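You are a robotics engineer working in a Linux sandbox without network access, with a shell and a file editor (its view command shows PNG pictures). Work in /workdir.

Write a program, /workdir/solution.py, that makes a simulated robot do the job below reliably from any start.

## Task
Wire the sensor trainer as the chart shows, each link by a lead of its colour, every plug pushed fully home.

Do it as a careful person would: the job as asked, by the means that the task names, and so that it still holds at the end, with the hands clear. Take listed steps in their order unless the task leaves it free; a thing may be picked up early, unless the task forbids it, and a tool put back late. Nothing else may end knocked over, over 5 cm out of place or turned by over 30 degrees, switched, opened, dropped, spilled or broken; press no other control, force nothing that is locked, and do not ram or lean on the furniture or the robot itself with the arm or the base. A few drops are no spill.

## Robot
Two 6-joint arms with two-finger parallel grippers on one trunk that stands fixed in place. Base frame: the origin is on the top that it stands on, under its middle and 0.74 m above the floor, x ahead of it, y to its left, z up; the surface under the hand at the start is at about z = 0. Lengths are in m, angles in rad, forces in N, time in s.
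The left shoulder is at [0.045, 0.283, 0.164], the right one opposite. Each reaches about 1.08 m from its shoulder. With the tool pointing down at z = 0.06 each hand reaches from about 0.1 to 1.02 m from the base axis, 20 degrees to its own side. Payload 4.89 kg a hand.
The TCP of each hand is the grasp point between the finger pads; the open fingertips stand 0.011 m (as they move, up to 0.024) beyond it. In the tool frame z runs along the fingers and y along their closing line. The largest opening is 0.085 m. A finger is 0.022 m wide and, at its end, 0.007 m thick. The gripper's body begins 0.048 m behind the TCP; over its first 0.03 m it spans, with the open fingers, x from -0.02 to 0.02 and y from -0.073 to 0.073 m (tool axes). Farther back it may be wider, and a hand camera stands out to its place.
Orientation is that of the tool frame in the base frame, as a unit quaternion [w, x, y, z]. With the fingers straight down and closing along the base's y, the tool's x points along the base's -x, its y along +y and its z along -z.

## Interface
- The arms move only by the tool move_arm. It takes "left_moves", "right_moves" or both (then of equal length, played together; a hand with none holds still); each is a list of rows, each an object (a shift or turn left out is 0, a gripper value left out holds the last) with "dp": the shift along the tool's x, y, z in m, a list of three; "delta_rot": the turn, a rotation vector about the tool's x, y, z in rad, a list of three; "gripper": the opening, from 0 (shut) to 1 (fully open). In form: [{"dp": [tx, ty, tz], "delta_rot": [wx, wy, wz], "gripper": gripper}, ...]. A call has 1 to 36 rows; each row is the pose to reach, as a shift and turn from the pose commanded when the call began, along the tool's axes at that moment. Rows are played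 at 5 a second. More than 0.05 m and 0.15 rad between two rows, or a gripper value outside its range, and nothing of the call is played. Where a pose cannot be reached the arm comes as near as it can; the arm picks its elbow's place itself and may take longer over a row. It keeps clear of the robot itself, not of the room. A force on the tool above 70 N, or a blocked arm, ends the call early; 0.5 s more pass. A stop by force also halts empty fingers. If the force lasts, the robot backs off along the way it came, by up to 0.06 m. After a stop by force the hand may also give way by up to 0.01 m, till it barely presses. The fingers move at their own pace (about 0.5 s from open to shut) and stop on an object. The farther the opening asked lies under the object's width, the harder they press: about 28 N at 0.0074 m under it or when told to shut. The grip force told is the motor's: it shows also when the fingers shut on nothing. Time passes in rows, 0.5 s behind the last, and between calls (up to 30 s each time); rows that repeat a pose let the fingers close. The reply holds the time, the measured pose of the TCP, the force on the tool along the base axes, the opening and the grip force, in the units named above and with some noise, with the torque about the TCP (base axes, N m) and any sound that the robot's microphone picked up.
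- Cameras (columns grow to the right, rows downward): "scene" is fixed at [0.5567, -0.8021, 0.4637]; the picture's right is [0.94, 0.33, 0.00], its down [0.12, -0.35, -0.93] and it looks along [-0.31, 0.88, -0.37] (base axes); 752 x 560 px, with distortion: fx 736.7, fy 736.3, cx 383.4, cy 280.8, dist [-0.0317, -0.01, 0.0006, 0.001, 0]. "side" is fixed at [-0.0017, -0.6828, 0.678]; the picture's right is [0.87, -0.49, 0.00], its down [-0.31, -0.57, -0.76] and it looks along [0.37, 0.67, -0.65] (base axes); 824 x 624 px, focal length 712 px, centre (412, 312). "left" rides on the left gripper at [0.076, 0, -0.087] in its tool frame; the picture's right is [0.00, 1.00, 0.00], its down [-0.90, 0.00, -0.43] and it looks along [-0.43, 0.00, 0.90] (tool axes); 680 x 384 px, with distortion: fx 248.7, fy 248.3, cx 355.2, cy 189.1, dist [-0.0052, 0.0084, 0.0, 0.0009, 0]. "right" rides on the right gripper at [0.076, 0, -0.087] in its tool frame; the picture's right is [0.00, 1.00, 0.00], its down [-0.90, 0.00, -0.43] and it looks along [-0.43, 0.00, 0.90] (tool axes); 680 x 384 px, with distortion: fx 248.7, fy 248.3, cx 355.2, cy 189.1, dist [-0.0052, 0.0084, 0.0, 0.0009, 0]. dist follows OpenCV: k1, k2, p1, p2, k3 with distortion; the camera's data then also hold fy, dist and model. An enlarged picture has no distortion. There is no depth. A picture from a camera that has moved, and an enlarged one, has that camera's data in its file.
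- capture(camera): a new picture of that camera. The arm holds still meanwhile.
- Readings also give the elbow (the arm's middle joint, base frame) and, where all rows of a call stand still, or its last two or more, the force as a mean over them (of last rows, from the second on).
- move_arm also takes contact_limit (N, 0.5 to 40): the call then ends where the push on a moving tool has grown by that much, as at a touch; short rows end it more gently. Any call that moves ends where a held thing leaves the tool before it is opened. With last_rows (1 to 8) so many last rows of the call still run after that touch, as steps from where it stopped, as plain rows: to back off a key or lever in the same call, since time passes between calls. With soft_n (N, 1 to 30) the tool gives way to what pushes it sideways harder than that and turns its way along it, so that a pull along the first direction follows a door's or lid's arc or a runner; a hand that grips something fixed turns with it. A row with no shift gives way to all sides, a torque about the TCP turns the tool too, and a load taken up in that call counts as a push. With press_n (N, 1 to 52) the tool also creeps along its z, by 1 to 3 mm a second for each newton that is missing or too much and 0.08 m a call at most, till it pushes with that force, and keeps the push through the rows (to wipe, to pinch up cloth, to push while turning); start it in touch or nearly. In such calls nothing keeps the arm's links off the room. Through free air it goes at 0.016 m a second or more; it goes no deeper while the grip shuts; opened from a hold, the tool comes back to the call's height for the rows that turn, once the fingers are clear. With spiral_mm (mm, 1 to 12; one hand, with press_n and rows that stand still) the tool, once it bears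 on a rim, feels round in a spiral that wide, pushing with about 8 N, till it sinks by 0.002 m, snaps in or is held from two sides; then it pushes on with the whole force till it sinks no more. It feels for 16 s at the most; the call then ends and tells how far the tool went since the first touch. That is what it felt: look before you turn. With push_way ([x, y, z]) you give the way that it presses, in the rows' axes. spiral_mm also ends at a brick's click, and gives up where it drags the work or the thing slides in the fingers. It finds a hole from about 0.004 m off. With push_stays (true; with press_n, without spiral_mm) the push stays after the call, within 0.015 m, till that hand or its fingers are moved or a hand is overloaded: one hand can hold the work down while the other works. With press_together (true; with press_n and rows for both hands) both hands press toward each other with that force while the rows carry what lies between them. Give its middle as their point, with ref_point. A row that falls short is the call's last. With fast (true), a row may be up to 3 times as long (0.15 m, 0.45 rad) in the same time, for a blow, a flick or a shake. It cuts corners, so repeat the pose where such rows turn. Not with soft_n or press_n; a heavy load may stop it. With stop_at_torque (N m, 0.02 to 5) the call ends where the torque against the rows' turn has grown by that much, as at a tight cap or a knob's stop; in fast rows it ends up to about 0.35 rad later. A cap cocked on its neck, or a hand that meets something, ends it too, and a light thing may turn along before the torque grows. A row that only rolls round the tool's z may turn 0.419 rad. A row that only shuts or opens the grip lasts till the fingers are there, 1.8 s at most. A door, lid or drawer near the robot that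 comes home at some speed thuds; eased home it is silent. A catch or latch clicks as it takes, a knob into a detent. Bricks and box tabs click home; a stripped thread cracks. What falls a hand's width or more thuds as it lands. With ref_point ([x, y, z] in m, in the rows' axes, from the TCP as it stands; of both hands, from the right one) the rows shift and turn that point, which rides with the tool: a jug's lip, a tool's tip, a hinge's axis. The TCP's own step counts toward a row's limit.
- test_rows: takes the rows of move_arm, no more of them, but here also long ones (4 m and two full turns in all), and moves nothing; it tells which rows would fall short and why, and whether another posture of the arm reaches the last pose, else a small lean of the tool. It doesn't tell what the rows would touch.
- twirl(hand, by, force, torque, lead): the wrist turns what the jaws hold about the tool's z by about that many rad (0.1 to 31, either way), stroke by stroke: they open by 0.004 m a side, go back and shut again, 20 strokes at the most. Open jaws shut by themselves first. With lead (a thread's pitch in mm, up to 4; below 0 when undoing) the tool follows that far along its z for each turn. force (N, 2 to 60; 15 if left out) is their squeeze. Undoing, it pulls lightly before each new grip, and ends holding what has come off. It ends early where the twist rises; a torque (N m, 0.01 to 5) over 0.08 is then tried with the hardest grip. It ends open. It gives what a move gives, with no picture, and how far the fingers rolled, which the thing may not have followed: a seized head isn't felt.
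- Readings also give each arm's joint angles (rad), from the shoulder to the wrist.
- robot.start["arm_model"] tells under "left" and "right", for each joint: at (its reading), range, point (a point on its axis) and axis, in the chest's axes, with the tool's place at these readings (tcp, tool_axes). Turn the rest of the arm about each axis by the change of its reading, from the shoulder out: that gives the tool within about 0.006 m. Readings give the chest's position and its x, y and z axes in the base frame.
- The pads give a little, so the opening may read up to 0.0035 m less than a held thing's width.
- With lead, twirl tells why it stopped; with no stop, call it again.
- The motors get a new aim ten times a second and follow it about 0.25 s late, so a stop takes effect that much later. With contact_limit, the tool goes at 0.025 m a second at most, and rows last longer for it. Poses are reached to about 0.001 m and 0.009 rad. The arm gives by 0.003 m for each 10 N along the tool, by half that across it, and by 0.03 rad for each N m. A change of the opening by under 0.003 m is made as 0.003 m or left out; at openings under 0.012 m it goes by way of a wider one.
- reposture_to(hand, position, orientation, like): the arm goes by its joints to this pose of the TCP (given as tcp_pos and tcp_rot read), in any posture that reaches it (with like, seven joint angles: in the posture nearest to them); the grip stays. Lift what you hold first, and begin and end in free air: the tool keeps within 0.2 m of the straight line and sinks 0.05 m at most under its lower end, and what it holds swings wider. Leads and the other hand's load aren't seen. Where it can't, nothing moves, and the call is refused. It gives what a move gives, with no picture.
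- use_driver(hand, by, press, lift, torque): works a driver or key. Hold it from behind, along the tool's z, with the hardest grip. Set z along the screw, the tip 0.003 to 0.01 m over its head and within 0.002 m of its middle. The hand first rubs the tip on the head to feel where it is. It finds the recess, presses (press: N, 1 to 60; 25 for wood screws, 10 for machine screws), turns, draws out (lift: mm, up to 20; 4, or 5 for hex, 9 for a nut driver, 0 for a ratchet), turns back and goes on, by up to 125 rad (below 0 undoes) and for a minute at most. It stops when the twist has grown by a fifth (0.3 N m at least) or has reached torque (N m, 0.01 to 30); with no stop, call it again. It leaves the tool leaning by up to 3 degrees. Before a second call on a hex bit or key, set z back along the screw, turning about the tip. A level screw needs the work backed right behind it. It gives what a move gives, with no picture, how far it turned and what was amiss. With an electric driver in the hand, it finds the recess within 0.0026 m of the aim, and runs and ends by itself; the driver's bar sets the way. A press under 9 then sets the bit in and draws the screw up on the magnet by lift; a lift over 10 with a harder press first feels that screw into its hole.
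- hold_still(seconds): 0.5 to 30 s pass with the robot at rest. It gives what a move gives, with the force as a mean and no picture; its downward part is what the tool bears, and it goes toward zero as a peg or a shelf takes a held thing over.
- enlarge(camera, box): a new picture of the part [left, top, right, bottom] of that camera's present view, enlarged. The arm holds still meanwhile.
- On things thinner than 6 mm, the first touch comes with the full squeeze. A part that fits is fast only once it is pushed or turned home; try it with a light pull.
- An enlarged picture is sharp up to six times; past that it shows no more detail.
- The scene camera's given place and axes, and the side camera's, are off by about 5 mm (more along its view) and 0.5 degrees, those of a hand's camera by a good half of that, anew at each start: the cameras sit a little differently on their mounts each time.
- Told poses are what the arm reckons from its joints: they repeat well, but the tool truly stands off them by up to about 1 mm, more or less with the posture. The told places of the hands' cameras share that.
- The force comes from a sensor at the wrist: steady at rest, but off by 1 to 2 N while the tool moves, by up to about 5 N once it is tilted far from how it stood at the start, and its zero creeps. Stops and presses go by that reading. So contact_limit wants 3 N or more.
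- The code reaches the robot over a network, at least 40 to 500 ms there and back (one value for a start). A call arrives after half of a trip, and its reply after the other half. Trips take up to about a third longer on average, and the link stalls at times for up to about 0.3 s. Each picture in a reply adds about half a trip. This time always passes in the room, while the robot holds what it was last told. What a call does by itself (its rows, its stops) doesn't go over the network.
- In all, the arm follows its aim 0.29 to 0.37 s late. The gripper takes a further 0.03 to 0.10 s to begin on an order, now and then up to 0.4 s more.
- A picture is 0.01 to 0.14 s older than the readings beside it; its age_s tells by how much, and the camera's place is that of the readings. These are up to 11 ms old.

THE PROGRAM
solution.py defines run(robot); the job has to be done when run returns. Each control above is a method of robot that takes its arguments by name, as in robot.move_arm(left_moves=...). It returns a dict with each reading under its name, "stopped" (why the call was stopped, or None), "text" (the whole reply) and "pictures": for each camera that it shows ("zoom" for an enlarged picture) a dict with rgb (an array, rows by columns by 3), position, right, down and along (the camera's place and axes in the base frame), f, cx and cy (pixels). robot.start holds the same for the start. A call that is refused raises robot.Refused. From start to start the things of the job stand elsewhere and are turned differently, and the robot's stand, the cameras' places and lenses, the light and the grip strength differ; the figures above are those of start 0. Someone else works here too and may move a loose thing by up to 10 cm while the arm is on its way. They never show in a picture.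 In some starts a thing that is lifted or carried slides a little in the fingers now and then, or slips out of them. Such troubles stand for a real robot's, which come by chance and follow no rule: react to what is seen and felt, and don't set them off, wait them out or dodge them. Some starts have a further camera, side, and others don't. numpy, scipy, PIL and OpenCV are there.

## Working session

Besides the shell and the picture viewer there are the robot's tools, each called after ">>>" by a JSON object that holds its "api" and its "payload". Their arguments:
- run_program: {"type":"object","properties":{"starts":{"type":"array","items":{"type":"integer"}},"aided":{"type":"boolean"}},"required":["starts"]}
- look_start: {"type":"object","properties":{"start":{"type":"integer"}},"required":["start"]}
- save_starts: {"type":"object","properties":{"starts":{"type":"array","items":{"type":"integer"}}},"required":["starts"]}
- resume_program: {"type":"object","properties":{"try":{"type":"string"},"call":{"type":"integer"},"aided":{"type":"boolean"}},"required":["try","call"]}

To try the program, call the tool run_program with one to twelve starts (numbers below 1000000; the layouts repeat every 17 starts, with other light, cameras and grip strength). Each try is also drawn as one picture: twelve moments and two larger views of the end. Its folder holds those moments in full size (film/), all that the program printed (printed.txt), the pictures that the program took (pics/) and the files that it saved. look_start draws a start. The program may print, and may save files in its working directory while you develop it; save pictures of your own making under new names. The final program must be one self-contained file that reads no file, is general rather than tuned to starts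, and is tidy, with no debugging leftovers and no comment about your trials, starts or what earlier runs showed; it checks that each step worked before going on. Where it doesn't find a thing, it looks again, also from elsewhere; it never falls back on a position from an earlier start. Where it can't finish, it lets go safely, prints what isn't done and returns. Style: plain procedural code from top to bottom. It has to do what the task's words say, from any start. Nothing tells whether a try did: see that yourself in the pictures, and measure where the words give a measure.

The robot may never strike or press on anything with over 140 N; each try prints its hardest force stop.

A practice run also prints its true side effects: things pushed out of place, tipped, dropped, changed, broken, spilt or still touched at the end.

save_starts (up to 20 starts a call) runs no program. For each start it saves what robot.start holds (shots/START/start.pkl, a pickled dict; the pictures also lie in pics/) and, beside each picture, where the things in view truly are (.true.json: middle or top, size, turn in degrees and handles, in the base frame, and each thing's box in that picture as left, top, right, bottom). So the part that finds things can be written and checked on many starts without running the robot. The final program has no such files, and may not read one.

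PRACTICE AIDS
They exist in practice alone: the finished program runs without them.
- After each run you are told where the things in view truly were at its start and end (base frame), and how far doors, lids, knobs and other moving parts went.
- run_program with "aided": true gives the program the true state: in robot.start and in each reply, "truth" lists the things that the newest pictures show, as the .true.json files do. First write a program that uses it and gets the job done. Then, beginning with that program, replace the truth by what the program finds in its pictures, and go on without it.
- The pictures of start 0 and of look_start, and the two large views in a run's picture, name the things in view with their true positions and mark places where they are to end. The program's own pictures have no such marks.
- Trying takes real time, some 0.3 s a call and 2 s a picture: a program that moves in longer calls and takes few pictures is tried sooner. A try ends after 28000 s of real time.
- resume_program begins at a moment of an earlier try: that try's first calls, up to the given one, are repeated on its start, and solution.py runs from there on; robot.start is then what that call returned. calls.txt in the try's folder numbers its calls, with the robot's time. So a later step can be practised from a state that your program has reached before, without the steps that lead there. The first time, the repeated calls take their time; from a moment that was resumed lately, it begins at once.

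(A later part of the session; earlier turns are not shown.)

>>> {"api": "run_program", "payload": {"starts": [16,17,18,21,23,25,28,29,30,31,32]}}

```text
start 16: the program ran to its end; ended at 1132 s after 463 calls; force stops 0; side effects: none; picture: runs/016_start16/film.png
truly, at the start (base frame, m): yellow lead middle [0.439, 0.302, 0.003]; yellow plug middle [0.341, 0.309, 0.008], turned -79.0 degrees; yellow plug middle [0.351, 0.259, 0.008], turned -79.0 degrees; yellow lead middle [0.243, 0.134, 0.003]; yellow plug middle [0.147, 0.115, 0.008], turned -64.0 degrees; yellow plug middle [0.169, 0.069, 0.008], turned -64.0 degrees; yellow lead middle [0.368, -0.001, 0.004]; yellow plug middle [0.317, 0.026, 0.008], turned -91.0 degrees; yellow plug middle [0.317, -0.025, 0.008], turned -91.0 degrees; blue lead middle [0.313, -0.087, 0.003]; blue plug middle [0.211, -0.093, 0.008], turned -60.0 degrees; blue plug middle [0.237, -0.137, 0.008], turned -61.0 degrees; blue lead middle [0.247, -0.228, 0.003]; blue plug middle [0.165, -0.173, 0.008], turned -109.0 degrees; blue plug middle [0.149, -0.222, 0.008], turned -109.0 degrees; red lead middle [0.441, -0.399, 0.003]
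truly, at the end (base frame, m): yellow lead middle [0.456, 0.004, 0.139]; yellow plug middle [0.424, 0.058, 0.054], turned -90.0 degrees; yellow plug middle [0.425, -0.054, 0.054], turned -22.0 degrees; yellow lead middle [0.449, 0.085, 0.136]; yellow plug middle [0.424, 0.174, 0.054], turned -86.0 degrees; yellow plug middle [0.425, -0.009, 0.054], turned -45.0 degrees; yellow lead middle [0.439, 0.01, 0.116]; yellow plug middle [0.424, 0.116, 0.054], turned -87.0 degrees; yellow plug middle [0.425, -0.099, 0.054], turned -66.0 degrees; blue lead middle [0.484, -0.106, 0.131]; blue plug middle [0.481, -0.008, 0.054], turned -141.0 degrees; blue plug middle [0.426, -0.166, 0.054], turned -94.0 degrees; blue lead middle [0.481, -0.148, 0.135]; blue plug middle [0.481, -0.054, 0.054], turned -145.0 degrees; blue plug middle [0.427, -0.224, 0.054], turned -99.0 degrees; red lead middle [0.476, -0.2, 0.135]

start 17: the program ran to its end; ended at 1055 s after 487 calls; force stops 0; side effects: none; picture: runs/016_start17/film.png
truly, at the start (base frame, m): yellow lead middle [0.374, 0.217, 0.004]; yellow plug middle [0.307, 0.248, 0.008], turned -78.0 degrees; yellow plug middle [0.318, 0.197, 0.008], turned -78.0 degrees; yellow lead middle [0.343, 0.099, 0.003]; yellow plug middle [0.264, 0.13, 0.008], turned -102.0 degrees; yellow plug middle [0.253, 0.079, 0.008], turned -102.0 degrees; yellow lead middle [0.332, 0.0, 0.003]; yellow plug middle [0.236, 0.03, 0.008], turned -80.0 degrees; yellow plug middle [0.245, -0.021, 0.008], turned -81.0 degrees; blue lead middle [0.29, -0.139, 0.006]; blue plug middle [0.208, -0.085, 0.007], turned -109.0 degrees; blue plug middle [0.191, -0.134, 0.008], turned -104.0 degrees; blue lead middle [0.269,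 -0.2, 0.004]; blue plug middle [0.17, -0.206, 0.007], turned -72.0 degrees; blue plug middle [0.188, -0.254, 0.008], turned -73.0 degrees; red lead middle [0.203, -0.194, 0.003]
truly, at the end (base frame, m): yellow lead middle [0.437, 0.061, 0.094]; yellow plug middle [0.428, -0.01, 0.054], turned -125.0 degrees; yellow plug middle [0.428, 0.173, 0.054], turned -94.0 degrees; yellow lead middle [0.438, 0.015, 0.13]; yellow plug middle [0.428, 0.115, 0.054], turned -90.0 degrees; yellow plug middle [0.428, -0.1, 0.054], turned -52.0 degrees; yellow lead middle [0.445, -0.017, 0.142]; yellow plug middle [0.428, 0.057, 0.054], turned -88.0 degrees; yellow plug middle [0.428, -0.055, 0.054], turned -79.0 degrees; blue lead middle [0.471, -0.142, 0.14]; blue plug middle [0.484, -0.055, 0.054], turned -100.0 degrees; blue plug middle [0.428, -0.225, 0.054], turned -97.0 degrees; blue lead middle [0.461, -0.121, 0.082]; blue plug middle [0.484, -0.01, 0.054], turned -88.0 degrees; blue plug middle [0.428, -0.167, 0.054], turned -19.0 degrees; red lead middle [0.463, -0.194, 0.068]

start 18: the program ran to its end; ended at 4100 s after 2003 calls; force stops 0; side effects: none; picture: runs/016_start18/film.png
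truly, at the start (base frame, m): yellow lead middle [0.307, 0.356, 0.003]; yellow plug middle [0.209, 0.353, 0.008], turned -73.0 degrees; yellow plug middle [0.224, 0.304, 0.008], turned -73.0 degrees; yellow lead middle [0.167, 0.052, 0.003]; yellow plug middle [0.084, 0.105, 0.008], turned -107.0 degrees; yellow plug middle [0.069, 0.055, 0.008], turned -107.0 degrees; yellow lead middle [0.244, 0.071, 0.004]; yellow plug middle [0.155, 0.114, 0.008], turned -100.0 degrees; yellow plug middle [0.146, 0.063, 0.007], turned -100.0 degrees; blue lead middle [0.341, -0.048, 0.032]; blue plug middle [0.279, 0.009, 0.008], turned -115.0 degrees; blue plug middle [0.257, -0.038, 0.008], turned -115.0 degrees; blue lead middle [0.255, -0.089, 0.003]; blue plug middle [0.159, -0.057, 0.008], turned -87.0 degrees; blue plug middle [0.162, -0.109, 0.008], turned -87.0 degrees; red lead middle [0.328, -0.216, 0.003]
truly, at the end (base frame, m): yellow lead middle [0.359, 0.341, 0.021]; yellow plug middle [0.266, 0.295, 0.008], turned -30.0 degrees; yellow plug middle [0.309, 0.291, 0.018], turned -91.0 degrees; yellow lead middle [0.295, 0.12, 0.041]; yellow plug middle [0.205, 0.115, 0.008], turned 64.0 degrees; yellow plug middle [0.218, 0.134, 0.009], turned 96.0 degrees; yellow lead middle [0.253, 0.16, 0.013]; yellow plug middle [0.264, 0.235, 0.008], turned -167.0 degrees; yellow plug middle [0.22, 0.235, 0.01], turned -104.0 degrees; blue lead middle [0.298, 0.025, 0.036]; blue plug middle [0.253, 0.116, 0.01], turned -113.0 degrees; blue plug middle [0.207, 0.015, 0.008], turned -153.0 degrees; blue lead middle [0.382, -0.068, 0.09]; blue plug middle [0.394, 0.048, 0.054], turned -139.0 degrees; blue plug middle [0.32, -0.114, 0.054], turned -97.0 degrees; red lead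 middle [0.299, -0.148, 0.05]

start 21: the program ran to its end; ended at 1066 s after 501 calls; force stops 0; side effects: none; picture: runs/016_start21/film.png
truly, at the start (base frame, m): yellow lead middle [0.247, 0.275, 0.003]; yellow plug middle [0.163, 0.324, 0.008], turned -105.0 degrees; yellow plug middle [0.15, 0.275, 0.008], turned -105.0 degrees; yellow lead middle [0.238, 0.15, 0.003]; yellow plug middle [0.14, 0.149, 0.008], turned -74.0 degrees; yellow plug middle [0.155, 0.099, 0.008], turned -74.0 degrees; yellow lead middle [0.368, 0.095, 0.006]; yellow plug middle [0.315, 0.121, 0.008], turned -96.0 degrees; yellow plug middle [0.309, 0.069, 0.008], turned -96.0 degrees; blue lead middle [0.261, -0.041, 0.003]; blue plug middle [0.19, -0.002, 0.008], turned -128.0 degrees; blue plug middle [0.158, -0.043, 0.008], turned -128.0 degrees; blue lead middle [0.362, -0.111, 0.003]; blue plug middle [0.307, -0.074, 0.008], turned -107.0 degrees; blue plug middle [0.292, -0.123, 0.008], turned -107.0 degrees; red lead middle [0.404, -0.277, 0.003]
truly, at the end (base frame, m): yellow lead middle [0.449, 0.186, 0.137]; yellow plug middle [0.428, 0.273, 0.054], turned -60.0 degrees; yellow plug middle [0.428, 0.09, 0.054], turned -29.0 degrees; yellow lead middle [0.455, 0.106, 0.142]; yellow plug middle [0.428, 0.157, 0.054], turned -88.0 degrees; yellow plug middle [0.428, 0.045, 0.054], turned -6.0 degrees; yellow lead middle [0.428, 0.109, 0.118]; yellow plug middle [0.429, 0.215, 0.054], turned -76.0 degrees; yellow plug middle [0.428, 0.0, 0.054], turned -83.0 degrees; blue lead middle [0.469, 0.027, 0.139]; blue plug middle [0.484, 0.09, 0.054], turned -105.0 degrees; blue plug middle [0.428, -0.067, 0.054], turned -89.0 degrees; blue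 lead middle [0.456, -0.029, 0.124]; blue plug middle [0.484, 0.045, 0.054], turned -82.0 degrees; blue plug middle [0.428, -0.125, 0.054], turned -94.0 degrees; red lead middle [0.48, -0.096, 0.135]

start 23: the program ran to its end; ended at 1053 s after 459 calls; force stops 0; side effects: none; picture: runs/016_start23/film.png
truly, at the start (base frame, m): yellow lead middle [0.32, 0.282, 0.003]; yellow plug middle [0.222, 0.279, 0.008], turned -73.0 degrees; yellow plug middle [0.237, 0.23, 0.008], turned -73.0 degrees; yellow lead middle [0.39, 0.163, 0.042]; yellow plug middle [0.327, 0.165, 0.007], turned -89.0 degrees; yellow plug middle [0.322, 0.103, 0.007], turned -84.0 degrees; yellow lead middle [0.309, 0.075, 0.003]; yellow plug middle [0.211, 0.069, 0.008], turned -71.0 degrees; yellow plug middle [0.228, 0.02, 0.008], turned -71.0 degrees; blue lead middle [0.371, -0.058, 0.003]; blue plug middle [0.317, -0.057, 0.008], turned -60.0 degrees; blue plug middle [0.343, -0.101, 0.008], turned -60.0 degrees; blue lead middle [0.241, -0.122, 0.003]; blue plug middle [0.148, -0.091, 0.008], turned -93.0 degrees; blue plug middle [0.145, -0.143, 0.008], turned -93.0 degrees; red lead middle [0.308, -0.272, 0.003]
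truly, at the end (base frame, m): yellow lead middle [0.461, 0.132, 0.131]; yellow plug middle [0.428, 0.223, 0.054], turned -81.0 degrees; yellow plug middle [0.428, 0.04, 0.054], turned -66.0 degrees; yellow lead middle [0.433, 0.069, 0.078]; yellow plug middle [0.428, 0.165, 0.054], turned -93.0 degrees; yellow plug middle [0.428, -0.05, 0.054], turned -82.0 degrees; yellow lead middle [0.415, 0.075, 0.063]; yellow plug middle [0.429, 0.107, 0.054], turned -90.0 degrees; yellow plug middle [0.428, -0.005, 0.054], turned 48.0 degrees; blue lead middle [0.466, -0.07, 0.091]; blue plug middle [0.484, 0.04, 0.054], turned -103.0 degrees; blue plug middle [0.428, -0.117, 0.054], turned -96.0 degrees; blue lead middle [0.49, -0.11, 0.125]; blue plug middle [0.484, -0.005, 0.054], turned -153.0 degrees; blue plug middle [0.428, -0.175, 0.054], turned -90.0 degrees; red lead middle [0.489, -0.144, 0.129]

start 25: the program ran to its end; ended at 1201 s after 474 calls; force stops 0; side effects: none; picture: runs/016_start25/film.png
truly, at the start (base frame, m): yellow lead middle [0.306, 0.467, 0.003]; yellow plug middle [0.217, 0.427, 0.008], turned -50.0 degrees; yellow plug middle [0.25, 0.387, 0.008], turned -51.0 degrees; yellow lead middle [0.25, 0.161, 0.003]; yellow plug middle [0.167, 0.214, 0.008], turned -107.0 degrees; yellow plug middle [0.152, 0.165, 0.008], turned -107.0 degrees; yellow lead middle [0.34, 0.188, 0.008]; yellow plug middle [0.241, 0.189, 0.008], turned -69.0 degrees; yellow plug middle [0.261, 0.142, 0.008], turned -68.0 degrees; blue lead middle [0.354, 0.042, 0.003]; blue plug middle [0.277, 0.066, 0.008], turned -89.0 degrees; blue plug middle [0.278, 0.014, 0.008], turned -89.0 degrees; blue lead middle [0.279, -0.047, 0.003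]; blue plug middle [0.181, -0.042, 0.008], turned -77.0 degrees; blue plug middle [0.193, -0.093, 0.008], turned -77.0 degrees; red lead middle [0.391, -0.167, 0.003]
truly, at the end (base frame, m): yellow lead middle [0.435, 0.261, 0.094]; yellow plug middle [0.428, 0.323, 0.054], turned -57.0 degrees; yellow plug middle [0.428, 0.14, 0.054], turned 24.0 degrees; yellow lead middle [0.407, 0.171, 0.058]; yellow plug middle [0.428, 0.207, 0.054], turned -84.0 degrees; yellow plug middle [0.428, 0.095, 0.054], turned 66.0 degrees; yellow lead middle [0.437, 0.157, 0.133]; yellow plug middle [0.428, 0.265, 0.054], turned -42.0 degrees; yellow plug middle [0.428, 0.05, 0.054], turned -75.0 degrees; blue lead middle [0.461, 0.059, 0.132]; blue plug middle [0.484, 0.14, 0.054], turned -85.0 degrees; blue plug middle [0.428, -0.017, 0.054], turned -93.0 degrees; blue lead middle [0.475, 0.006, 0.139]; blue plug middle [0.484, 0.095, 0.054], turned -136.0 degrees; blue plug middle [0.428, -0.075, 0.054], turned -95.0 degrees; red lead middle [0.469, -0.044, 0.117]

start 28: the program ran to its end; ended at 1322 s after 643 calls; force stops 0; side effects: none; picture: runs/016_start28/film.png
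truly, at the start (base frame, m): yellow lead middle [0.413, 0.304, 0.003]; yellow plug middle [0.32, 0.334, 0.008], turned -93.0 degrees; yellow plug middle [0.318, 0.283, 0.008], turned -93.0 degrees; yellow lead middle [0.313, 0.129, 0.004]; yellow plug middle [0.215, 0.158, 0.008], turned -95.0 degrees; yellow plug middle [0.222, 0.107, 0.008], turned -91.0 degrees; yellow lead middle [0.287, 0.058, 0.003]; yellow plug middle [0.19, 0.051, 0.008], turned -69.0 degrees; yellow plug middle [0.206, 0.001, 0.008], turned -72.0 degrees; blue lead middle [0.343, -0.111, 0.004]; blue plug middle [0.255, -0.089, 0.008], turned -88.0 degrees; blue plug middle [0.257, -0.141, 0.008], turned -88.0 degrees; blue lead middle [0.259, -0.083, 0.003]; blue plug middle [0.161, -0.091, 0.008], turned -70.0 degrees; blue plug middle [0.179, -0.139, 0.008], turned -70.0 degrees; red lead middle [0.439, -0.396, 0.003]
truly, at the end (base frame, m): yellow lead middle [0.427, 0.019, 0.076]; yellow plug middle [0.428, 0.115, 0.054], turned -91.0 degrees; yellow plug middle [0.428, -0.1, 0.054], turned -48.0 degrees; yellow lead middle [0.456, 0.081, 0.135]; yellow plug middle [0.428, 0.173, 0.054], turned -94.0 degrees; yellow plug middle [0.428, -0.01, 0.054], turned -45.0 degrees; yellow lead middle [0.448, 0.002, 0.145]; yellow plug middle [0.428, 0.057, 0.054], turned -94.0 degrees; yellow plug middle [0.428, -0.055, 0.054], turned -38.0 degrees; blue lead middle [0.479, -0.105, 0.078]; blue plug middle [0.484, -0.01, 0.054], turned -50.0 degrees; blue plug middle [0.428, -0.167, 0.054], turned -81.0 degrees; blue lead middle [0.462, -0.141, 0.072]; blue plug middle [0.484, -0.055, 0.054], turned -140.0 degrees; blue plug middle [0.428, -0.225, 0.054], turned -97.0 degrees; red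 lead middle [0.442, -0.182, 0.137]

start 29: the program ran to its end; ended at 1109 s after 486 calls; force stops 0; side effects: none; picture: runs/016_start29/film.png
truly, at the start (base frame, m): yellow lead middle [0.406, 0.234, 0.019]; yellow plug middle [0.327, 0.287, 0.008], turned -94.0 degrees; yellow plug middle [0.323, 0.236, 0.008], turned -94.0 degrees; yellow lead middle [0.299, 0.145, 0.003]; yellow plug middle [0.208, 0.179, 0.008], turned -95.0 degrees; yellow plug middle [0.203, 0.128, 0.008], turned -95.0 degrees; yellow lead middle [0.371, -0.001, 0.003]; yellow plug middle [0.318, 0.021, 0.008], turned -81.0 degrees; yellow plug middle [0.326, -0.03, 0.008], turned -81.0 degrees; blue lead middle [0.297, -0.138, 0.003]; blue plug middle [0.206, -0.101, 0.008], turned -97.0 degrees; blue plug middle [0.199, -0.152, 0.008], turned -97.0 degrees; blue lead middle [0.362, -0.237, 0.01]; blue plug middle [0.285, -0.211, 0.008], turned -91.0 degrees; blue plug middle [0.284, -0.263, 0.008], turned -91.0 degrees; red lead middle [0.311, -0.344, 0.003]
truly, at the end (base frame, m): yellow lead middle [0.441, -0.028, 0.133]; yellow plug middle [0.428, 0.057, 0.054], turned -93.0 degrees; yellow plug middle [0.428, -0.055, 0.054], turned -48.0 degrees; yellow lead middle [0.45, 0.084, 0.137]; yellow plug middle [0.428, 0.173, 0.054], turned -88.0 degrees; yellow plug middle [0.428, -0.01, 0.054], turned -37.0 degrees; yellow lead middle [0.42, 0.009, 0.117]; yellow plug middle [0.428, 0.115, 0.054], turned -91.0 degrees; yellow plug middle [0.428, -0.1, 0.054], turned -115.0 degrees; blue lead middle [0.474, -0.146, 0.14]; blue plug middle [0.484, -0.055, 0.054], turned -137.0 degrees; blue plug middle [0.428, -0.225, 0.054], turned -104.0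 degrees; blue lead middle [0.459, -0.09, 0.133]; blue plug middle [0.484, -0.01, 0.054], turned -109.0 degrees; blue plug middle [0.428, -0.167, 0.054], turned -93.0 degrees; red lead middle [0.477, -0.2, 0.136]

start 30: the program ran to its end; ended at 2917 s after 1196 calls; force stops 1, the hardest at 70 N; side effects: none; picture: runs/016_start30/film.png
truly, at the start (base frame, m): yellow lead middle [0.314, 0.272, 0.003]; yellow plug middle [0.221, 0.3, 0.008], turned -91.0 degrees; yellow plug middle [0.219, 0.248, 0.008], turned -91.0 degrees; yellow lead middle [0.309, 0.136, 0.003]; yellow plug middle [0.239, 0.197, 0.008], turned -125.0 degrees; yellow plug middle [0.209, 0.155, 0.008], turned -125.0 degrees; yellow lead middle [0.345, 0.083, 0.005]; yellow plug middle [0.272, 0.151, 0.008], turned -94.0 degrees; yellow plug middle [0.269, 0.1, 0.008], turned -94.0 degrees; blue lead middle [0.353, -0.083, 0.003]; blue plug middle [0.287, -0.108, 0.008], turned -87.0 degrees; blue plug middle [0.291, -0.16, 0.008], turned -86.0 degrees; blue lead middle [0.211, -0.113, 0.003]; blue plug middle [0.147, -0.038, 0.008], turned -124.0 degrees; blue plug middle [0.118, -0.081, 0.008], turned -124.0 degrees; red lead middle [0.203, -0.222, 0.003]
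truly, at the end (base frame, m): yellow lead middle [0.42, 0.076, 0.07]; yellow plug middle [0.428, 0.165, 0.054], turned -12.0 degrees; yellow plug middle [0.429, -0.05, 0.054], turned 27.0 degrees; yellow lead middle [0.391, 0.153, 0.057]; yellow plug middle [0.428, 0.223, 0.054], turned -113.0 degrees; yellow plug middle [0.253, 0.157, 0.008], turned -100.0 degrees; yellow lead middle [0.333, 0.106, 0.024]; yellow plug middle [0.259, 0.135, 0.008], turned -68.0 degrees; yellow plug middle [0.289, 0.087, 0.008], turned -9.0 degrees; blue lead middle [0.46, -0.07, 0.135]; blue plug middle [0.484, -0.005, 0.054], turned -65.0 degrees; blue plug middle [0.428, -0.175, 0.054], turned -89.0 degrees; blue lead middle [0.465, -0.05, 0.142]; blue plug middle [0.484, 0.04, 0.054], turned -134.0 degrees; blue plug middle [0.428, -0.117, 0.054], turned -88.0 degrees; red lead middle [0.463, -0.146, 0.111]

start 31: the program ran to its end; ended at 1067 s after 465 calls; force stops 0; side effects: none; picture: runs/016_start31/film.png
truly, at the start (base frame, m): yellow lead middle [0.343, 0.256, 0.003]; yellow plug middle [0.252, 0.27, 0.008], turned -80.0 degrees; yellow plug middle [0.261, 0.22, 0.008], turned -80.0 degrees; yellow lead middle [0.318, 0.126, 0.003]; yellow plug middle [0.232, 0.174, 0.008], turned -104.0 degrees; yellow plug middle [0.22, 0.123, 0.008], turned -104.0 degrees; yellow lead middle [0.29, 0.041, 0.004]; yellow plug middle [0.199, 0.075, 0.008], turned -98.0 degrees; yellow plug middle [0.192, 0.024, 0.008], turned -98.0 degrees; blue lead middle [0.362, -0.047, 0.003]; blue plug middle [0.296, -0.012, 0.008], turned -85.0 degrees; blue plug middle [0.3, -0.063, 0.008], turned -85.0 degrees; blue lead middle [0.258, -0.111, 0.003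]; blue plug middle [0.157, -0.125, 0.008], turned -57.0 degrees; blue plug middle [0.185, -0.168, 0.008], turned -57.0 degrees; red lead middle [0.344, -0.313, 0.003]
truly, at the end (base frame, m): yellow lead middle [0.441, 0.059, 0.13]; yellow plug middle [0.428, 0.165, 0.054], turned -92.0 degrees; yellow plug middle [0.427, -0.05, 0.054], turned -45.0 degrees; yellow lead middle [0.463, 0.131, 0.129]; yellow plug middle [0.428, 0.223, 0.054], turned -82.0 degrees; yellow plug middle [0.428, 0.04, 0.054], turned -46.0 degrees; yellow lead middle [0.45, 0.055, 0.144]; yellow plug middle [0.428, 0.107, 0.054], turned -93.0 degrees; yellow plug middle [0.427, -0.005, 0.054], turned -46.0 degrees; blue lead middle [0.478, -0.056, 0.119]; blue plug middle [0.484, 0.04, 0.054], turned -147.0 degrees; blue plug middle [0.428, -0.117, 0.054], turned -94.0 degrees; blue lead middle [0.49, -0.108, 0.125]; blue plug middle [0.484, -0.005, 0.054], turned -163.0 degrees; blue plug middle [0.428, -0.175, 0.054], turned -94.0 degrees; red lead middle [0.497, -0.156, 0.116]

start 32: the program ran to its end; ended at 1498 s after 618 calls; force stops 0; side effects: none; picture: runs/016_start32/film.png
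truly, at the start (base frame, m): yellow lead middle [0.323, 0.315, 0.003]; yellow plug middle [0.266, 0.364, 0.008], turned -109.0 degrees; yellow plug middle [0.249, 0.315, 0.008], turned -109.0 degrees; yellow lead middle [0.18, 0.146, 0.003]; yellow plug middle [0.088, 0.147, 0.008], turned -87.0 degrees; yellow plug middle [0.091, 0.096, 0.008], turned -87.0 degrees; yellow lead middle [0.327, 0.107, 0.032]; yellow plug middle [0.244, 0.129, 0.008], turned -81.0 degrees; yellow plug middle [0.248, 0.092, 0.007], turned -88.0 degrees; blue lead middle [0.339, 0.003, 0.04]; blue plug middle [0.258, 0.019, 0.008], turned -69.0 degrees; blue plug middle [0.277, -0.029, 0.008], turned -69.0 degrees; blue lead middle [0.228, 0.024, 0.003]; blue plug middle [0.13, 0.017, 0.008], turned -71.0 degrees; blue plug middle [0.148, -0.032, 0.008], turned -70.0 degrees; red lead middle [0.35, -0.304, 0.003]
truly, at the end (base frame, m): yellow lead middle [0.377, 0.118, 0.096]; yellow plug middle [0.378, 0.045, 0.054], turned -104.0 degrees; yellow plug middle [0.378, 0.157, 0.054], turned -84.0 degrees; yellow lead middle [0.425, 0.194, 0.102]; yellow plug middle [0.378, 0.273, 0.054], turned -61.0 degrees; yellow plug middle [0.378, 0.09, 0.054], turned -22.0 degrees; yellow lead middle [0.403, 0.104, 0.104]; yellow plug middle [0.378, 0.215, 0.054], turned -63.0 degrees; yellow plug middle [0.379, 0.0, 0.054], turned -96.0 degrees; blue lead middle [0.402, -0.021, 0.087]; blue plug middle [0.379, -0.067, 0.054], turned -27.0 degrees; blue plug middle [0.434, 0.09, 0.054], turned -58.0 degrees; blue lead middle [0.411, -0.027, 0.07]; blue plug middle [0.434, 0.045, 0.054], turned -140.0 degrees; blue plug middle [0.378, -0.125, 0.054], turned -93.0 degrees; red lead middle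 [0.406, -0.116, 0.066]
```

```bash
cd /workdir; cp -r src src_016; for s in 16 17 21 23 25 28 29 31 32; do echo == $s; grep -E "PRINT|LAY|UNPLUG|NOT HOME|real|>>" runs/016_start$s/log.txt | grep -v "heard: snap" | grep -v ": done" | cut -c1-170; done
```

```text
== 16
[93 203s]    >> stopped in row 10 (right hand): the force on the tool changed by as much as was asked [378.0, -258.8, 41.3]
[463 1132s] real 1905
== 17
[93 178s]    >> stopped in row 9 (right hand): the force on the tool changed by as much as was asked [232.1, -194.7, 34.1]
[93 178s] PRINT SUPPLY to 24 V: the fingers do not get down beside the plug.
[117 226s]    >> stopped in row 10 (right hand): the force on the tool changed by as much as was asked [231.6, -194.8, 29.4]
[487 1054s] real 1953
== 21
[405 850s]   LAY DOWN
[408 856s] PRINT LIGHT to IN 3: the plug has to be gripped anew.
[501 1066s] real 1949
== 23
[459 1052s] real 1967
== 25
[474 1201s] real 2057
== 28
[99 171s]    >> stopped in row 10 (right hand): the force on the tool changed by as much as was asked [398.7, -338.4, 35.4]
[99 171s] PRINT SUPPLY to 24 V: the fingers do not get down beside the plug.
[125 218s]    >> stopped in row 10 (right hand): the force on the tool changed by as much as was asked [393.7, -337.3, 34.3]
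[125 218s] PRINT SUPPLY to 24 V: the fingers do not get down beside the plug.
[153 262s]    >> stopped in row 9 (right hand): the force on the tool changed by as much as was asked [385.4, -335.7, 34.7]
[153 262s] PRINT SUPPLY to 24 V: the fingers do not get down beside the plug.
[181 312s]    >> stopped in row 10 (right hand): the force on the tool changed by as much as was asked [397.9, -337.8, 35.6]
[181 312s] PRINT SUPPLY to 24 V: the fingers do not get down beside the plug.
[195 331s]   UNPLUG SUPPLY
[210 362s]    >> heard: pop [413.7, -273.8, 131.8]
[210 362s]   LAY DOWN
[643 1322s] real 2331
== 29
[95 188s]    >> stopped in row 5 (right hand): the held thing left the tool [337.2, -269.6, 92.6]
[95 188s] PRINT SUPPLY to 24 V: the plug is not between the fingers.
[486 1108s] real 1973
== 31
[465 1067s] real 1908
== 32
[89 186s]    >> stopped in row 10 (right hand): the force on the tool changed by as much as was asked [329.3, -215.4, 31.2]
[331 741s] PRINT METAL to IN 1: the two plugs do not seem to be on one lead.
[343 780s] PRINT METAL to IN 1: the two plugs do not seem to be on one lead.
[355 822s]   UNPLUG IN 1
[360 857s]    >> heard: pop [362.1, 90.2, 129.6]
[360 857s]   LAY DOWN
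[377 884s] PRINT METAL to IN 1: the loose end for IN 1 is not found.
[389 925s] PRINT METAL to IN 1: the loose end for IN 1 is not found.
[454 1116s]   NOT HOME depth 13.9 xy [-0.2, 0.3] F [2.8, 1.0, 11.7]
[462 1135s]   NOT HOME depth 11.6 xy [2.6, -0.7] F [1.6, 2.0, 10.3]
[464 1138s]   LAY DOWN
[467 1146s] PRINT LIMIT to IN 2: the plug has to be gripped anew.
[618 1498s] real 2813
```

```bash
cd /workdir && for s in 18 30; do echo == $s; grep -E "PRINT|LAY|UNPLUG|HOME|real|>>|CONNECT|SURVEY" runs/016_start$s/log.txt | grep -v "heard: snap" | cut -c1-130 | sed -E 's/ [0-9]+s\]/]/' | awk '{ if ($0 ~ /SURVEY/) printf "\n"; printf "%s ", $0 }' | sed -E 's/\[[0-9]+\] +(CONNECT|PRINT|LAY|UNPLUG|>>|HOME|NOT)/\1/g' | cut -c1-260; done
```

```text
== 18

[46] SURVEY 1 right CONNECT SUPPLY HOME depth 11.1 xy [0.7, -0.6] F [1.1, 3.7, 7.3] 
[81] SURVEY 2 right CONNECT 24 V HOME depth 11.7 xy [0.3, 0.1] F [1.0, 4.4, 7.8] 
[113] SURVEY 3 right CONNECT BUZZER HOME depth 11.2 xy [0.8, 0.3] F [0.4, 1.4, 5.1] 
[147] SURVEY 4 right CONNECT OUT 2 HOME depth 11.0 xy [0.2, 0.1] F [-0.5, 0.6, 6.5] 
[179] SURVEY 5 right CONNECT LAMP HOME depth 11.3 xy [0.4, 0.2] F [1.4, 1.1, 8.3] 
[213] SURVEY 6 right CONNECT OUT 1 PRINT LAMP to OUT 1: the blue plug has moved. 
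[234] SURVEY 7 right CONNECT OUT 1 HOME depth 11.3 xy [0.5, -0.2] F [0.3, 1.1, 6.8] >> heard: pop, thud [276.1, 90.6, 267.6] 
[266] SURVEY 8 right CONNECT 24 V >> heard: pop [373.9, 3.6, 134.7] NOT HOME depth 22.7 xy [0.4, -0.0] F [-0.8, 0.6, 0.3] NOT HOME depth 23.2 xy [-0.3, 0.2] F [-0.7, 0.7, 0.6] NOT HOME depth 22.5 xy [0.4, -0.4] F [-0.7, 1.1, 0.5] LAY DOWN PRINT SUPPLY to 24 V:
[319] SURVEY 9 right CONNECT 24 V >> stopped in row 6 (right hand): the force on the tool changed by as much as was asked [246.3, -160.2, 50.0] PRINT SUPPLY to 24 V: the fingers do not get down beside the plug. 
[341] SURVEY 10 right CONNECT 24 V LAY DOWN PRINT SUPPLY to 24 V: the plug has to be gripped anew. 
[371] SURVEY 11 right CONNECT 24 V >> stopped in row 10 (right hand): the force on the tool changed by as much as was asked [244.9, -141.4, 32.7] PRINT SUPPLY to 24 V: the fingers do not get down beside the plug. 
[393] SURVEY 12 right UNPLUG SUPPLY PRINT SUPPLY to 24 V: the plug is not between the fingers. 
[422] SURVEY 13 right CONNECT 24 V >> stopped in row 10 (right hand): the force on the tool changed by as much as was asked [247.3, -140.0, 33.3] PRINT SUPPLY to 24 V: the fingers do not get down beside the plug. 
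[444] SURVEY 14 right CONNECT 24 V >> stopped in row 10 (right hand): the force on the tool changed by as much as was asked [250.7, -145.5, 33.5] PRINT SUPPLY to 24 V: the fingers do not get down beside the plug. 
[466] SURVEY 15 right CONNECT 24 V >> stopped in row 8 (right hand): the force on the tool changed by as much as was asked [250.0, -147.9, 40.3] PRINT SUPPLY to 24 V: the fingers do not get down beside the plug. >> right hand out of reach, approached as far as
[488] SURVEY 16 right UNPLUG SUPPLY PRINT SUPPLY to 24 V: the plug is not between the fingers. >> stopped in row 7 (right hand): the held thing left the tool [300.3, -169.2, 155.5] 
[507] SURVEY 17 right CONNECT BUZZER >> heard: pop | stopped in row 5 (right hand): the held thing left the tool [309.4, -56.5, 125.5] PRINT BUZZER to OUT 2: the plug is not between the fingers. 
[531] SURVEY 18 right CONNECT BUZZER >> stopped in row 11 (right hand): the force on the tool changed by as much as was asked [323.5, -124.2, 92.9] >> stopped in row 7 (right hand): the force on the tool changed by as much as was asked [343.3, -124.4, 87.2] LA
[567] SURVEY 19 right CONNECT BUZZER >> stopped in row 10 (right hand): the force on the tool changed by as much as was asked [323.1, -124.7, 90.9] >> stopped in row 6 (right hand): the force on the tool changed by as much as was asked [337.5, -124.2, 85.8] LA
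[603] SURVEY 20 right CONNECT BUZZER PRINT BUZZER to OUT 2: the right hand cannot reach the blue plug. 
[651] SURVEY 21 right CONNECT BUZZER >> stopped in row 5 (right hand): the force on the tool changed by as much as was asked [218.9, -128.7, 48.0] PRINT BUZZER to OUT 2: the fingers do not get down beside the plug. 
[673] SURVEY 22 right CONNECT BUZZER PRINT BUZZER to OUT 2: the right hand cannot reach the blue plug. 
[721] SURVEY 23 right CONNECT BUZZER >> stopped in row 10 (right hand): the force on the tool changed by as much as was asked [323.0, -124.9, 91.5] >> stopped in row 6 (right hand): the force on the tool changed by as much as was asked [339.2, -124.6, 86.0] LA
[757] SURVEY 24 right CONNECT BUZZER PRINT BUZZER to OUT 2: the plug is not between the fingers. 
[780] SURVEY 25 right CONNECT BUZZER >> stopped in row 6 (right hand): the force on the tool changed by as much as was asked [218.9, -113.2, 48.3] PRINT BUZZER to OUT 2: the fingers do not get down beside the plug. 
[802] SURVEY 26 right CONNECT LAMP PRINT LAMP to OUT 1: the right hand cannot reach the blue plug. 
[840] SURVEY 27 right CONNECT LAMP >> stopped in row 15 (right hand): the force on the tool changed by as much as was asked [338.6, -66.6, 81.3] >> stopped in row 3 (right hand): the force on the tool changed by as much as was asked [339.4, -66.7, 81.7] >> sto
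[883] SURVEY 28 right CONNECT LAMP >> stopped in row 15 (right hand): the force on the tool changed by as much as was asked [340.6, -66.9, 82.0] >> stopped in row 3 (right hand): the force on the tool changed by as much as was asked [341.1, -66.6, 82.2] >> sto
[926] SURVEY 29 right CONNECT LAMP PRINT LAMP to OUT 1: the right hand cannot reach the blue plug. >> left hand out of reach, approached as far as the arm can: row 2 (row 2: joint 3 at its end (1 is at the shoulder 
[965] SURVEY 30 left CONNECT LAMP >> stopped in row 15 (left hand): the force on the tool changed by as much as was asked [342.7, -66.4, 86.6] >> stopped in row 3 (left hand): the force on the tool changed by as much as was asked [346.0, -66.4, 87.3] >> stoppe
[1009] SURVEY 31 right CONNECT LAMP PRINT LAMP to OUT 1: the right hand cannot reach the blue plug. >> left hand out of reach, approached as far as the arm can: row 5 (row 5: joint 3 at its end (1 is at the shoulde 
[1048] SURVEY 32 left CONNECT LAMP >> stopped in row 15 (left hand): the force on the tool changed by as much as was asked [342.3, -66.3, 86.2] >> stopped in row 3 (left hand): the force on the tool changed by as much as was asked [345.5, -66.0, 87.0] >> stopp
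[1092] SURVEY 33 right CONNECT LAMP PRINT LAMP to OUT 1: the right hand cannot reach the blue plug. >> right hand out of reach, approached as far as the arm can: row 4 (row 4: joint 3 at its end (1 is at the should 
[1130] SURVEY 34 right CONNECT METAL PRINT METAL to IN 1: the right hand cannot reach the yellow plug. 
[1169] SURVEY 35 left CONNECT METAL LAY DOWN PRINT METAL to IN 1: the plug does not go home in METAL. 
[1262] SURVEY 36 left CONNECT METAL LAY DOWN PRINT METAL to IN 1: the plug does not go home in METAL. 
[1355] SURVEY 37 left CONNECT METAL >> left hand out of reach, approached as far as the arm can: row 8 (row 8: the arm would meet the robot's body; sh >> left hand out of reach, approached as far as the arm can: row 2 (row 2: the arm would meet the robot's bod
[1469] SURVEY 38 left CONNECT METAL >> stopped in row 10 (left hand): the force on the tool changed by as much as was asked [311.7, 332.7, 31.0] LAY DOWN PRINT METAL to IN 1: the plug does not go home in METAL. 
[1563] SURVEY 39 left CONNECT METAL LAY DOWN PRINT METAL to IN 1: the plug does not go home in METAL. 
[1656] SURVEY 40 left CONNECT METAL LAY DOWN PRINT METAL to IN 1: the plug does not go home in METAL. 
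[1749] SURVEY 41 left CONNECT METAL >> stopped in row 10 (left hand): the force on the tool changed by as much as was asked [284.1, 318.6, 31.8] PRINT METAL to IN 1: the fingers do not get down beside the plug. 
[1771] SURVEY 42 left CONNECT METAL >> left hand out of reach, approached as far as the arm can: row 10 (row 10: the arm would meet the robot's body;  >> left hand out of reach, approached as far as the arm can: row 1 (row 1: the arm would meet the robot's bod
[1885] SURVEY 43 left CONNECT LIMIT LAY DOWN PRINT LIMIT to IN 2: the plug has to be gripped anew. 
[1929] SURVEY 44 left CONNECT LIMIT >> stopped in row 13 (left hand): the force on the tool changed by as much as was asked [378.9, 157.3, 90.8] LAY DOWN PRINT LIMIT to IN 2: the plug does not go home in LIMIT. PRINT SUPPLY to 24 V by a red lead: NOT DONE PRIN
== 30

[46] SURVEY 1 right CONNECT SUPPLY PRINT SUPPLY to 24 V: the right hand cannot reach the red plug. 
[84] SURVEY 2 right CONNECT SUPPLY HOME depth 11.7 xy [0.3, 0.3] F [-0.5, 1.3, 9.9] 
[119] SURVEY 3 right CONNECT 24 V HOME depth 11.5 xy [0.7, -0.1] F [-0.7, 0.8, 9.1] 
[151] SURVEY 4 right CONNECT BUZZER HOME depth 11.2 xy [0.2, -0.0] F [-0.3, 2.5, 9.9] 
[185] SURVEY 5 right CONNECT OUT 2 HOME depth 11.2 xy [0.4, -0.2] F [-0.7, 1.2, 10.0] 
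[217] SURVEY 6 right CONNECT LAMP HOME depth 11.4 xy [0.0, 0.8] F [-0.5, -1.8, 9.3] 
[251] SURVEY 7 right CONNECT OUT 1 HOME depth 10.8 xy [-0.7, 0.3] F [-4.3, 1.1, 8.6] 
[283] SURVEY 8 right 
[296] SURVEY 9 left CONNECT METAL HOME depth 11.5 xy [-0.1, -0.6] F [-2.3, 0.6, 8.8] 
[332] SURVEY 10 left CONNECT IN 1 >> stopped in row 10 (left hand): the force on the tool changed by as much as was asked [265.2, 157.2, 33.8] PRINT METAL to IN 1: the fingers do not get down beside the plug. 
[354] SURVEY 11 left CONNECT IN 1 >> stopped in row 10 (left hand): the force on the tool changed by as much as was asked [249.1, 158.6, 32.3] LAY DOWN PRINT METAL to IN 1: the plug has to be gripped anew. 
[387] SURVEY 12 left CONNECT IN 1 >> stopped in row 10 (left hand): the force on the tool changed by as much as was asked [298.2, 188.7, 36.8] PRINT METAL to IN 1: the fingers do not get down beside the plug. 
[409] SURVEY 13 left CONNECT IN 1 >> stopped in row 8 (left hand): the force on the tool changed by as much as was asked [295.6, 187.6, 41.1] PRINT METAL to IN 1: the fingers do not get down beside the plug. 
[431] SURVEY 14 left UNPLUG METAL >> heard: pop [412.9, 219.8, 132.3] LAY DOWN 
[455] SURVEY 15 left CONNECT METAL HOME depth 11.0 xy [-0.3, -0.0] F [0.8, 1.3, 9.0] 
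[491] SURVEY 16 left CONNECT IN 1 >> stopped in row 8 (left hand): the force on the tool changed by as much as was asked [269.6, 180.2, 40.4] PRINT METAL to IN 1: the fingers do not get down beside the plug. 
[513] SURVEY 17 left CONNECT IN 1 >> stopped in row 8 (left hand): the force on the tool changed by as much as was asked [270.1, 180.6, 39.5] PRINT METAL to IN 1: the fingers do not get down beside the plug. 
[535] SURVEY 18 left CONNECT IN 1 >> stopped in row 8 (left hand): the force on the tool changed by as much as was asked [256.9, 180.3, 38.6] PRINT METAL to IN 1: the fingers do not get down beside the plug. 
[561] SURVEY 19 left CONNECT IN 1 >> stopped in row 8 (left hand): the force on the tool changed by as much as was asked [267.8, 181.4, 40.7] PRINT METAL to IN 1: the fingers do not get down beside the plug. 
[587] SURVEY 20 left UNPLUG METAL >> heard: pop [413.0, 219.2, 132.6] LAY DOWN 
[611] SURVEY 21 left CONNECT METAL HOME depth 11.2 xy [-0.6, -0.3] F [-0.1, -0.7, 9.4] 
[647] SURVEY 22 left CONNECT IN 1 >> stopped in row 9 (left hand): the force on the tool changed by as much as was asked [270.3, 179.8, 34.1] PRINT METAL to IN 1: the fingers do not get down beside the plug. 
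[673] SURVEY 23 left CONNECT LIMIT HOME depth 11.3 xy [-0.8, -0.6] F [0.6, 1.2, 9.0] 
[707] SURVEY 24 left PRINT LIMIT to IN 2: the loose end for IN 2 is not found. 
[719] SURVEY 25 left PRINT LIMIT to IN 2: the loose end for IN 2 is not found. 
[731] SURVEY 26 left CONNECT IN 2 >> stopped in row 10 (left hand): the force on the tool changed by as much as was asked [249.6, 194.0, 35.9] PRINT LIMIT to IN 2: the fingers do not get down beside the plug. 
[753] SURVEY 27 left CONNECT IN 2 >> stopped in row 10 (left hand): the force on the tool changed by as much as was asked [239.5, 197.9, 36.5] PRINT LIMIT to IN 2: the fingers do not get down beside the plug. 
[776] SURVEY 28 left UNPLUG LIMIT >> heard: pop [413.6, 105.0, 132.4] LAY DOWN 
[798] SURVEY 29 left CONNECT LIMIT HOME depth 11.3 xy [-0.1, -0.4] F [0.3, 0.1, 8.6] 
[832] SURVEY 30 left CONNECT IN 2 >> stopped in row 9 (left hand): the force on the tool changed by as much as was asked [286.0, 156.9, 35.9] PRINT LIMIT to IN 2: the fingers do not get down beside the plug. 
[854] SURVEY 31 left CONNECT IN 2 >> stopped in row 9 (left hand): the force on the tool changed by as much as was asked [254.9, 191.3, 37.3] PRINT LIMIT to IN 2: the fingers do not get down beside the plug. 
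[876] SURVEY 32 left CONNECT IN 2 >> stopped in row 1 (left hand): the force on the tool passed its limit at 70 N (the readings are from after the st NOT HOME depth 22.8 xy [0.1, -0.8] F [1.0, -0.1, 0.4] LAY DOWN PRINT LIMIT to IN 2: the plug has to be gripped
[914] SURVEY 33 left CONNECT IN 2 >> stopped in row 9 (left hand): the force on the tool changed by as much as was asked [256.9, 155.8, 41.4] PRINT LIMIT to IN 2: the fingers do not get down beside the plug. 
[936] SURVEY 34 left UNPLUG LIMIT >> heard: pop [412.7, 106.8, 131.8] LAY DOWN 
[958] SURVEY 35 left CONNECT LIMIT PRINT LIMIT to IN 2: the plug is not between the fingers. 
[981] SURVEY 36 left CONNECT LIGHT HOME depth 11.2 xy [-0.7, -0.2] F [-0.1, 0.3, 8.6] 
[1015] SURVEY 37 left CONNECT IN 3 HOME depth 10.8 xy [-0.5, -0.6] F [0.7, 1.1, 8.0] 
[1047] SURVEY 38 left CONNECT IN 1 >> stopped in row 9 (left hand): the force on the tool changed by as much as was asked [241.1, 147.0, 34.8] PRINT METAL to IN 1: the fingers do not get down beside the plug. 
[1069] SURVEY 39 left PRINT METAL to IN 1: the loose end for IN 1 is not found. 
[1081] SURVEY 40 left CONNECT IN 1 >> stopped in row 10 (left hand): the force on the tool changed by as much as was asked [262.0, 145.2, 36.8] PRINT METAL to IN 1: the fingers do not get down beside the plug. 
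[1103] SURVEY 41 left CONNECT IN 1 >> stopped in row 8 (left hand): the force on the tool changed by as much as was asked [271.1, 132.4, 39.6] PRINT METAL to IN 1: the fingers do not get down beside the plug. 
[1125] SURVEY 42 left UNPLUG METAL >> heard: pop [412.1, 218.9, 132.3] LAY DOWN 
[1149] SURVEY 43 left CONNECT METAL HOME depth 11.1 xy [-0.1, -1.0] F [1.5, -1.7, 8.3] 
[1185] SURVEY 44 left CONNECT IN 1 >> stopped in row 10 (left hand): the force on the tool changed by as much as was asked [270.5, 157.3, 37.7] PRINT METAL to IN 1: the fingers do not get down beside the plug. PRINT SUPPLY to 24 V by a red lead: done PRINT BUZ
```

```bash
cd /workdir && awk -F'[][ ]' '$2>=213 && $2<=282' runs/016_start18/log.txt | cut -c1-200; ls runs/016_start18 | head -8; ls runs/016_start18/pics | sed -n '95,125p' | tr '\n' ' '; sed -n '255,270p' runs/016_start18/calls.txt | cut -c1-160
```

```text
[213 474s] SURVEY 6 right
[213 474s]    plug 0 red SUPPLY [377, -184, 53] hd 0 tilt 0 lk [-0.78, -0.18, 0.92]
[213 474s]    plug 1 red 24 V [433, 0, 53] hd 0 tilt 0 lk [-0.54, -0.03, 0.91]
[213 474s]    plug 2 blue BUZZER [377, -126, 53] hd 0 tilt 0 lk [-0.38, 0.14, 0.66]
[213 474s]    plug 3 blue OUT 2 [433, 45, 53] hd 0 tilt 0 lk [-0.2, 0.11, 0.72]
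[213 474s]    plug 4 blue LAMP [377, -68, 53] hd 0 tilt 0 lk [-0.46, 0.06, 0.8]
[213 474s]    plug 5 blue  [274, 10, 7] hd -27 tilt 90 lk [0.77, 0.18, 0.78]
[213 474s]    plug 6 yellow  [144, 62, 7] hd -10 tilt 90 lk [0.59, 0.1, 0.82]
[213 474s]    plug 7 yellow  [154, 113, 7] hd -12 tilt 90 lk [0.52, 0.08, 0.79]
[213 474s]    plug 8 yellow  [223, 305, 7] hd 10 tilt 90 lk [0.68, 0.06, 0.74]
[213 474s]    plug 9 yellow  [68, 54, 8] hd -17 tilt 90 lk [0.26, 0.12, 0.76]
[213 474s]    plug 10 yellow  [83, 103, 8] hd -18 tilt 88 lk [0.27, 0.15, 0.7]
[213 474s]    plug 11 yellow  [208, 353, 8] hd 9 tilt 87 lk [0.67, 0.04, 0.65]
[213 474s]   leads [(0, 1, 7.5, 315), (4, 5, 6.2, 310), (2, 3, 6.6, 315), (9, 10, 6.4, 315), (8, 11, 13.5, 315), (6, 7, 6.0, 315)]
[213 474s] CONNECT OUT 1
[213 474s] TARGET blue  [274, 10, 7] hd -27 tilt 90 lk [0.77, 0.18, 0.78]
[217 498s]   look 2 blue  [274, 9, 7] hd -27 tilt 91 lk [0.74, 0.18, 0.81]
[217 498s]   inspect blue  [274, 9, 7] hd -27 tilt 90 lk [0.74, 0.18, 0.81]
[217 498s]    grips [279.5, 6.3, 7.1] [([1.0, 0.0, 0.027, 0.0], 3.5)] 0.1s
[220 503s]   look 1 blue  [265, -1, 7] hd -30 tilt 90 lk [0.65, 0.17, 0.83]
[220 503s] PRINT LAMP to OUT 1: the blue plug has moved.
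[234 529s] SURVEY 7 right
[234 529s]    plug 0 red SUPPLY [377, -184, 53] hd 0 tilt 0 lk [-0.92, -0.15, 0.9]
[234 529s]    plug 1 red 24 V [433, 0, 53] hd 0 tilt 0 lk [-0.46, -0.06, 0.91]
[234 529s]    plug 2 blue BUZZER [377, -126, 53] hd 0 tilt 0 lk [-0.78, 0.02, 0.69]
[234 529s]    plug 3 blue OUT 2 [433, 45, 53] hd 0 tilt 0 lk [-0.43, 0.06, 0.79]
[234 529s]    plug 4 blue LAMP [377, -68, 53] hd 0 tilt 0 lk [-0.27, -0.04, 0.8]
[234 529s]    plug 5 blue  [263, -5, 7] hd -12 tilt 90 lk [0.73, 0.17, 0.78]
[234 529s]    plug 6 yellow  [143, 63, 7] hd -9 tilt 90 lk [0.57, 0.11, 0.8]
[234 529s]    plug 7 yellow  [154, 113, 7] hd -11 tilt 90 lk [0.49, 0.1, 0.77]
[234 529s]    plug 8 yellow  [224, 302, 8] hd 10 tilt 84 lk [0.66, 0.03, 0.77]
[234 529s]    plug 9 yellow  [68, 54, 7] hd -17 tilt 90 lk [0.32, 0.12, 0.76]
[234 529s]    plug 10 yellow  [208, 353, 8] hd 11 tilt 86 lk [0.62, 0.08, 0.7]
[234 529s]    plug 11 yellow  [83, 104, 7] hd -18 tilt 90 lk [0.35, 0.15, 0.69]
[234 529s]   leads [(0, 1, 7.6, 320), (4, 5, 6.4, 315), (2, 3, 6.1, 315), (9, 11, 6.8, 315), (8, 10, 11.6, 320), (6, 7, 5.8, 315)]
[234 529s] CONNECT OUT 1
[234 529s] TARGET blue  [263, -5, 7] hd -12 tilt 90 lk [0.73, 0.17, 0.78]
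[238 554s]   look 2 blue  [263, -5, 6] hd -12 tilt 90 lk [0.72, 0.18, 0.83]
[238 554s]   inspect blue  [263, -5, 7] hd -12 tilt 90 lk [0.72, 0.18, 0.83]
[238 554s]    grips [269.3, -6.2, 7.1] [([0.9, 0.0, 0.023, -0.002], 4.3)] 0.1s
[241 559s]   look 1 blue  [261, -2, 7] hd -19 tilt 90 lk [0.63, 0.17, 0.81]
[244 566s]   picked tip [20.4, 0.0, 39.5] w 0.0147 38.1
[245 566s]   heading 0.0
[247 570s]   held slip [-1.0, 5.9, 0.0] -0.3 slant 0.89 blue  [398, 89, 99] hd 161 tilt 1 lk [0.63, 0.17, 0.81]
[250 580s]    nudge -7.0 went [0.2, -0.5, -6.1] dF [0.6, -0.4, 5.5] T [-0.23, -0.04, -0.33]
[251 583s]    >> heard: snap [414.8, 90.3, 76.5]
[251 583s]    nudge -14.7 went [-0.4, -0.1, -8.2] dF [-1.1, -1.7, 13.9] T [-0.3, -0.23, -0.32]
[252 584s]   HOME depth 11.3 xy [0.5, -0.2] F [0.3, 1.1, 6.8]
[254 590s]    >> heard: pop, thud [276.1, 90.6, 267.6]
[266 604s] SURVEY 8 right
[266 604s]    plug 0 red SUPPLY [377, -184, 53] hd 0 tilt 0 lk [-0.92, -0.72, 0.12]
[266 604s]    plug 1 red  [384, 3, 55] hd -2 tilt 16 lk [0.36, 0.06, 0.77]
[266 604s]    plug 2 blue  [389, 46, 56] hd 42 tilt 24 lk [0.63, 0.16, 0.69]
[266 604s]    plug 3 blue  [288, 103, 16] hd -158 tilt 92 lk [0.54, 0.18, 0.68]
[266 604s]    plug 4 blue  [322, -55, 56] hd 73 tilt 3 lk [0.05, 0.07, 0.83]
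[266 604s]    plug 5 yellow  [138, 65, 7] hd -11 tilt 90 lk [0.6, 0.11, 0.79]
[266 604s]    plug 6 yellow  [222, 306, 7] hd 17 tilt 90 lk [0.69, 0.07, 0.73]
[266 604s]    plug 7 yellow  [68, 54, 7] hd -18 tilt 89 lk [0.4, 0.12, 0.76]
[266 604s]    plug 8 yellow  [152, 113, 7] hd -8 tilt 89 lk [0.56, 0.08, 0.75]
[266 604s]    plug 9 yellow  [83, 103, 7] hd -18 tilt 89 lk [0.34, 0.15, 0.68]
[266 604s]    plug 10 yellow  [206, 355, 7] hd 17 tilt 90 lk [0.61, -0.03, 0.66]
[266 604s]   leads [(0, 1, 16.4, 310), (3, 4, 6.1, 310), (7, 9, 10.9, 320), (5, 8, 10.8, 315)]
[266 604s] CONNECT 24 V
[266 604s] TARGET red  [384, 3, 55] hd -2 tilt 16 lk [0.36, 0.06, 0.77]
[270 635s]   look 2 red  [385, 4, 55] hd -11 tilt 18 lk [0.59, 0.13, 0.72]
[270 635s]   inspect red  [385, 4, 55] hd -11 tilt 18 lk [0.59, 0.13, 0.72]
[270 635s]    grips [386.7, 3.7, 60.8] [([0.8, 0.0, 0.027, 0.0], 0.0)] 0.4s
[273 641s]   look 1 red  [384, 4, 53] hd -3 tilt 18 lk [0.26, 0.17, 0.85]
[276 648s]    >> heard: pop [373.9, 3.6, 134.7]
[276 648s]   picked tip [18.1, -0.0, 40.7] w 0.0147 37.9
[277 648s]   heading 0.0
[279 650s]   held slip [-0.9, -1.7, 0.0] -18.2 slant 0.49 red  [401, -1, 107] hd -179 tilt 18 lk [0.26, 0.17, 0.85]
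[282 661s]    nudge -7.0 went [-0.2, -0.4, -7.1] dF [0.1, 0.1, 0.8] T [-0.15, 0.0, -0.13]
calls.txt
film
film.png
held0062.pkl
held0094.pkl
held0128.pkl
held0160.pkl
held0194.pkl
1046_zoom.json 1046_zoom.png 104_zoom.json 104_zoom.png 1050_zoom.json 1050_zoom.png 1061_zoom.json 1061_zoom.png 1063_zoom.json 1063_zoom.png 1065_zoom.json 1065_zoom.png 1067_zoom.json 1067_zoom.png 1069_zoom.json 1069_zoom.png 106_zoom.json 106_zoom.png 1071_zoom.json 1071_zoom.png 1073_zoom.json 1073_zoom.png 1075_zoom.json 1075_zoom.png 109_zoom.json 109_zoom.png 1101_zoom.json 1101_zoom.png 1103_zoom.json 1103_zoom.png 1105_zoom.json 255 592.3 s move_arm
256 592.5 s enlarge
257 594.8 s move_arm
258 594.9 s enlarge
259 597.0 s move_arm
260 597.2 s enlarge
261 599.3 s move_arm
262 599.5 s enlarge
263 601.8 s move_arm
264 601.9 s enlarge
265 604.5 s move_arm
266 604.6 s enlarge
267 632.3 s move_arm
268 632.5 s enlarge
269 635.4 s move_arm
270 635.6 s enlarge
```

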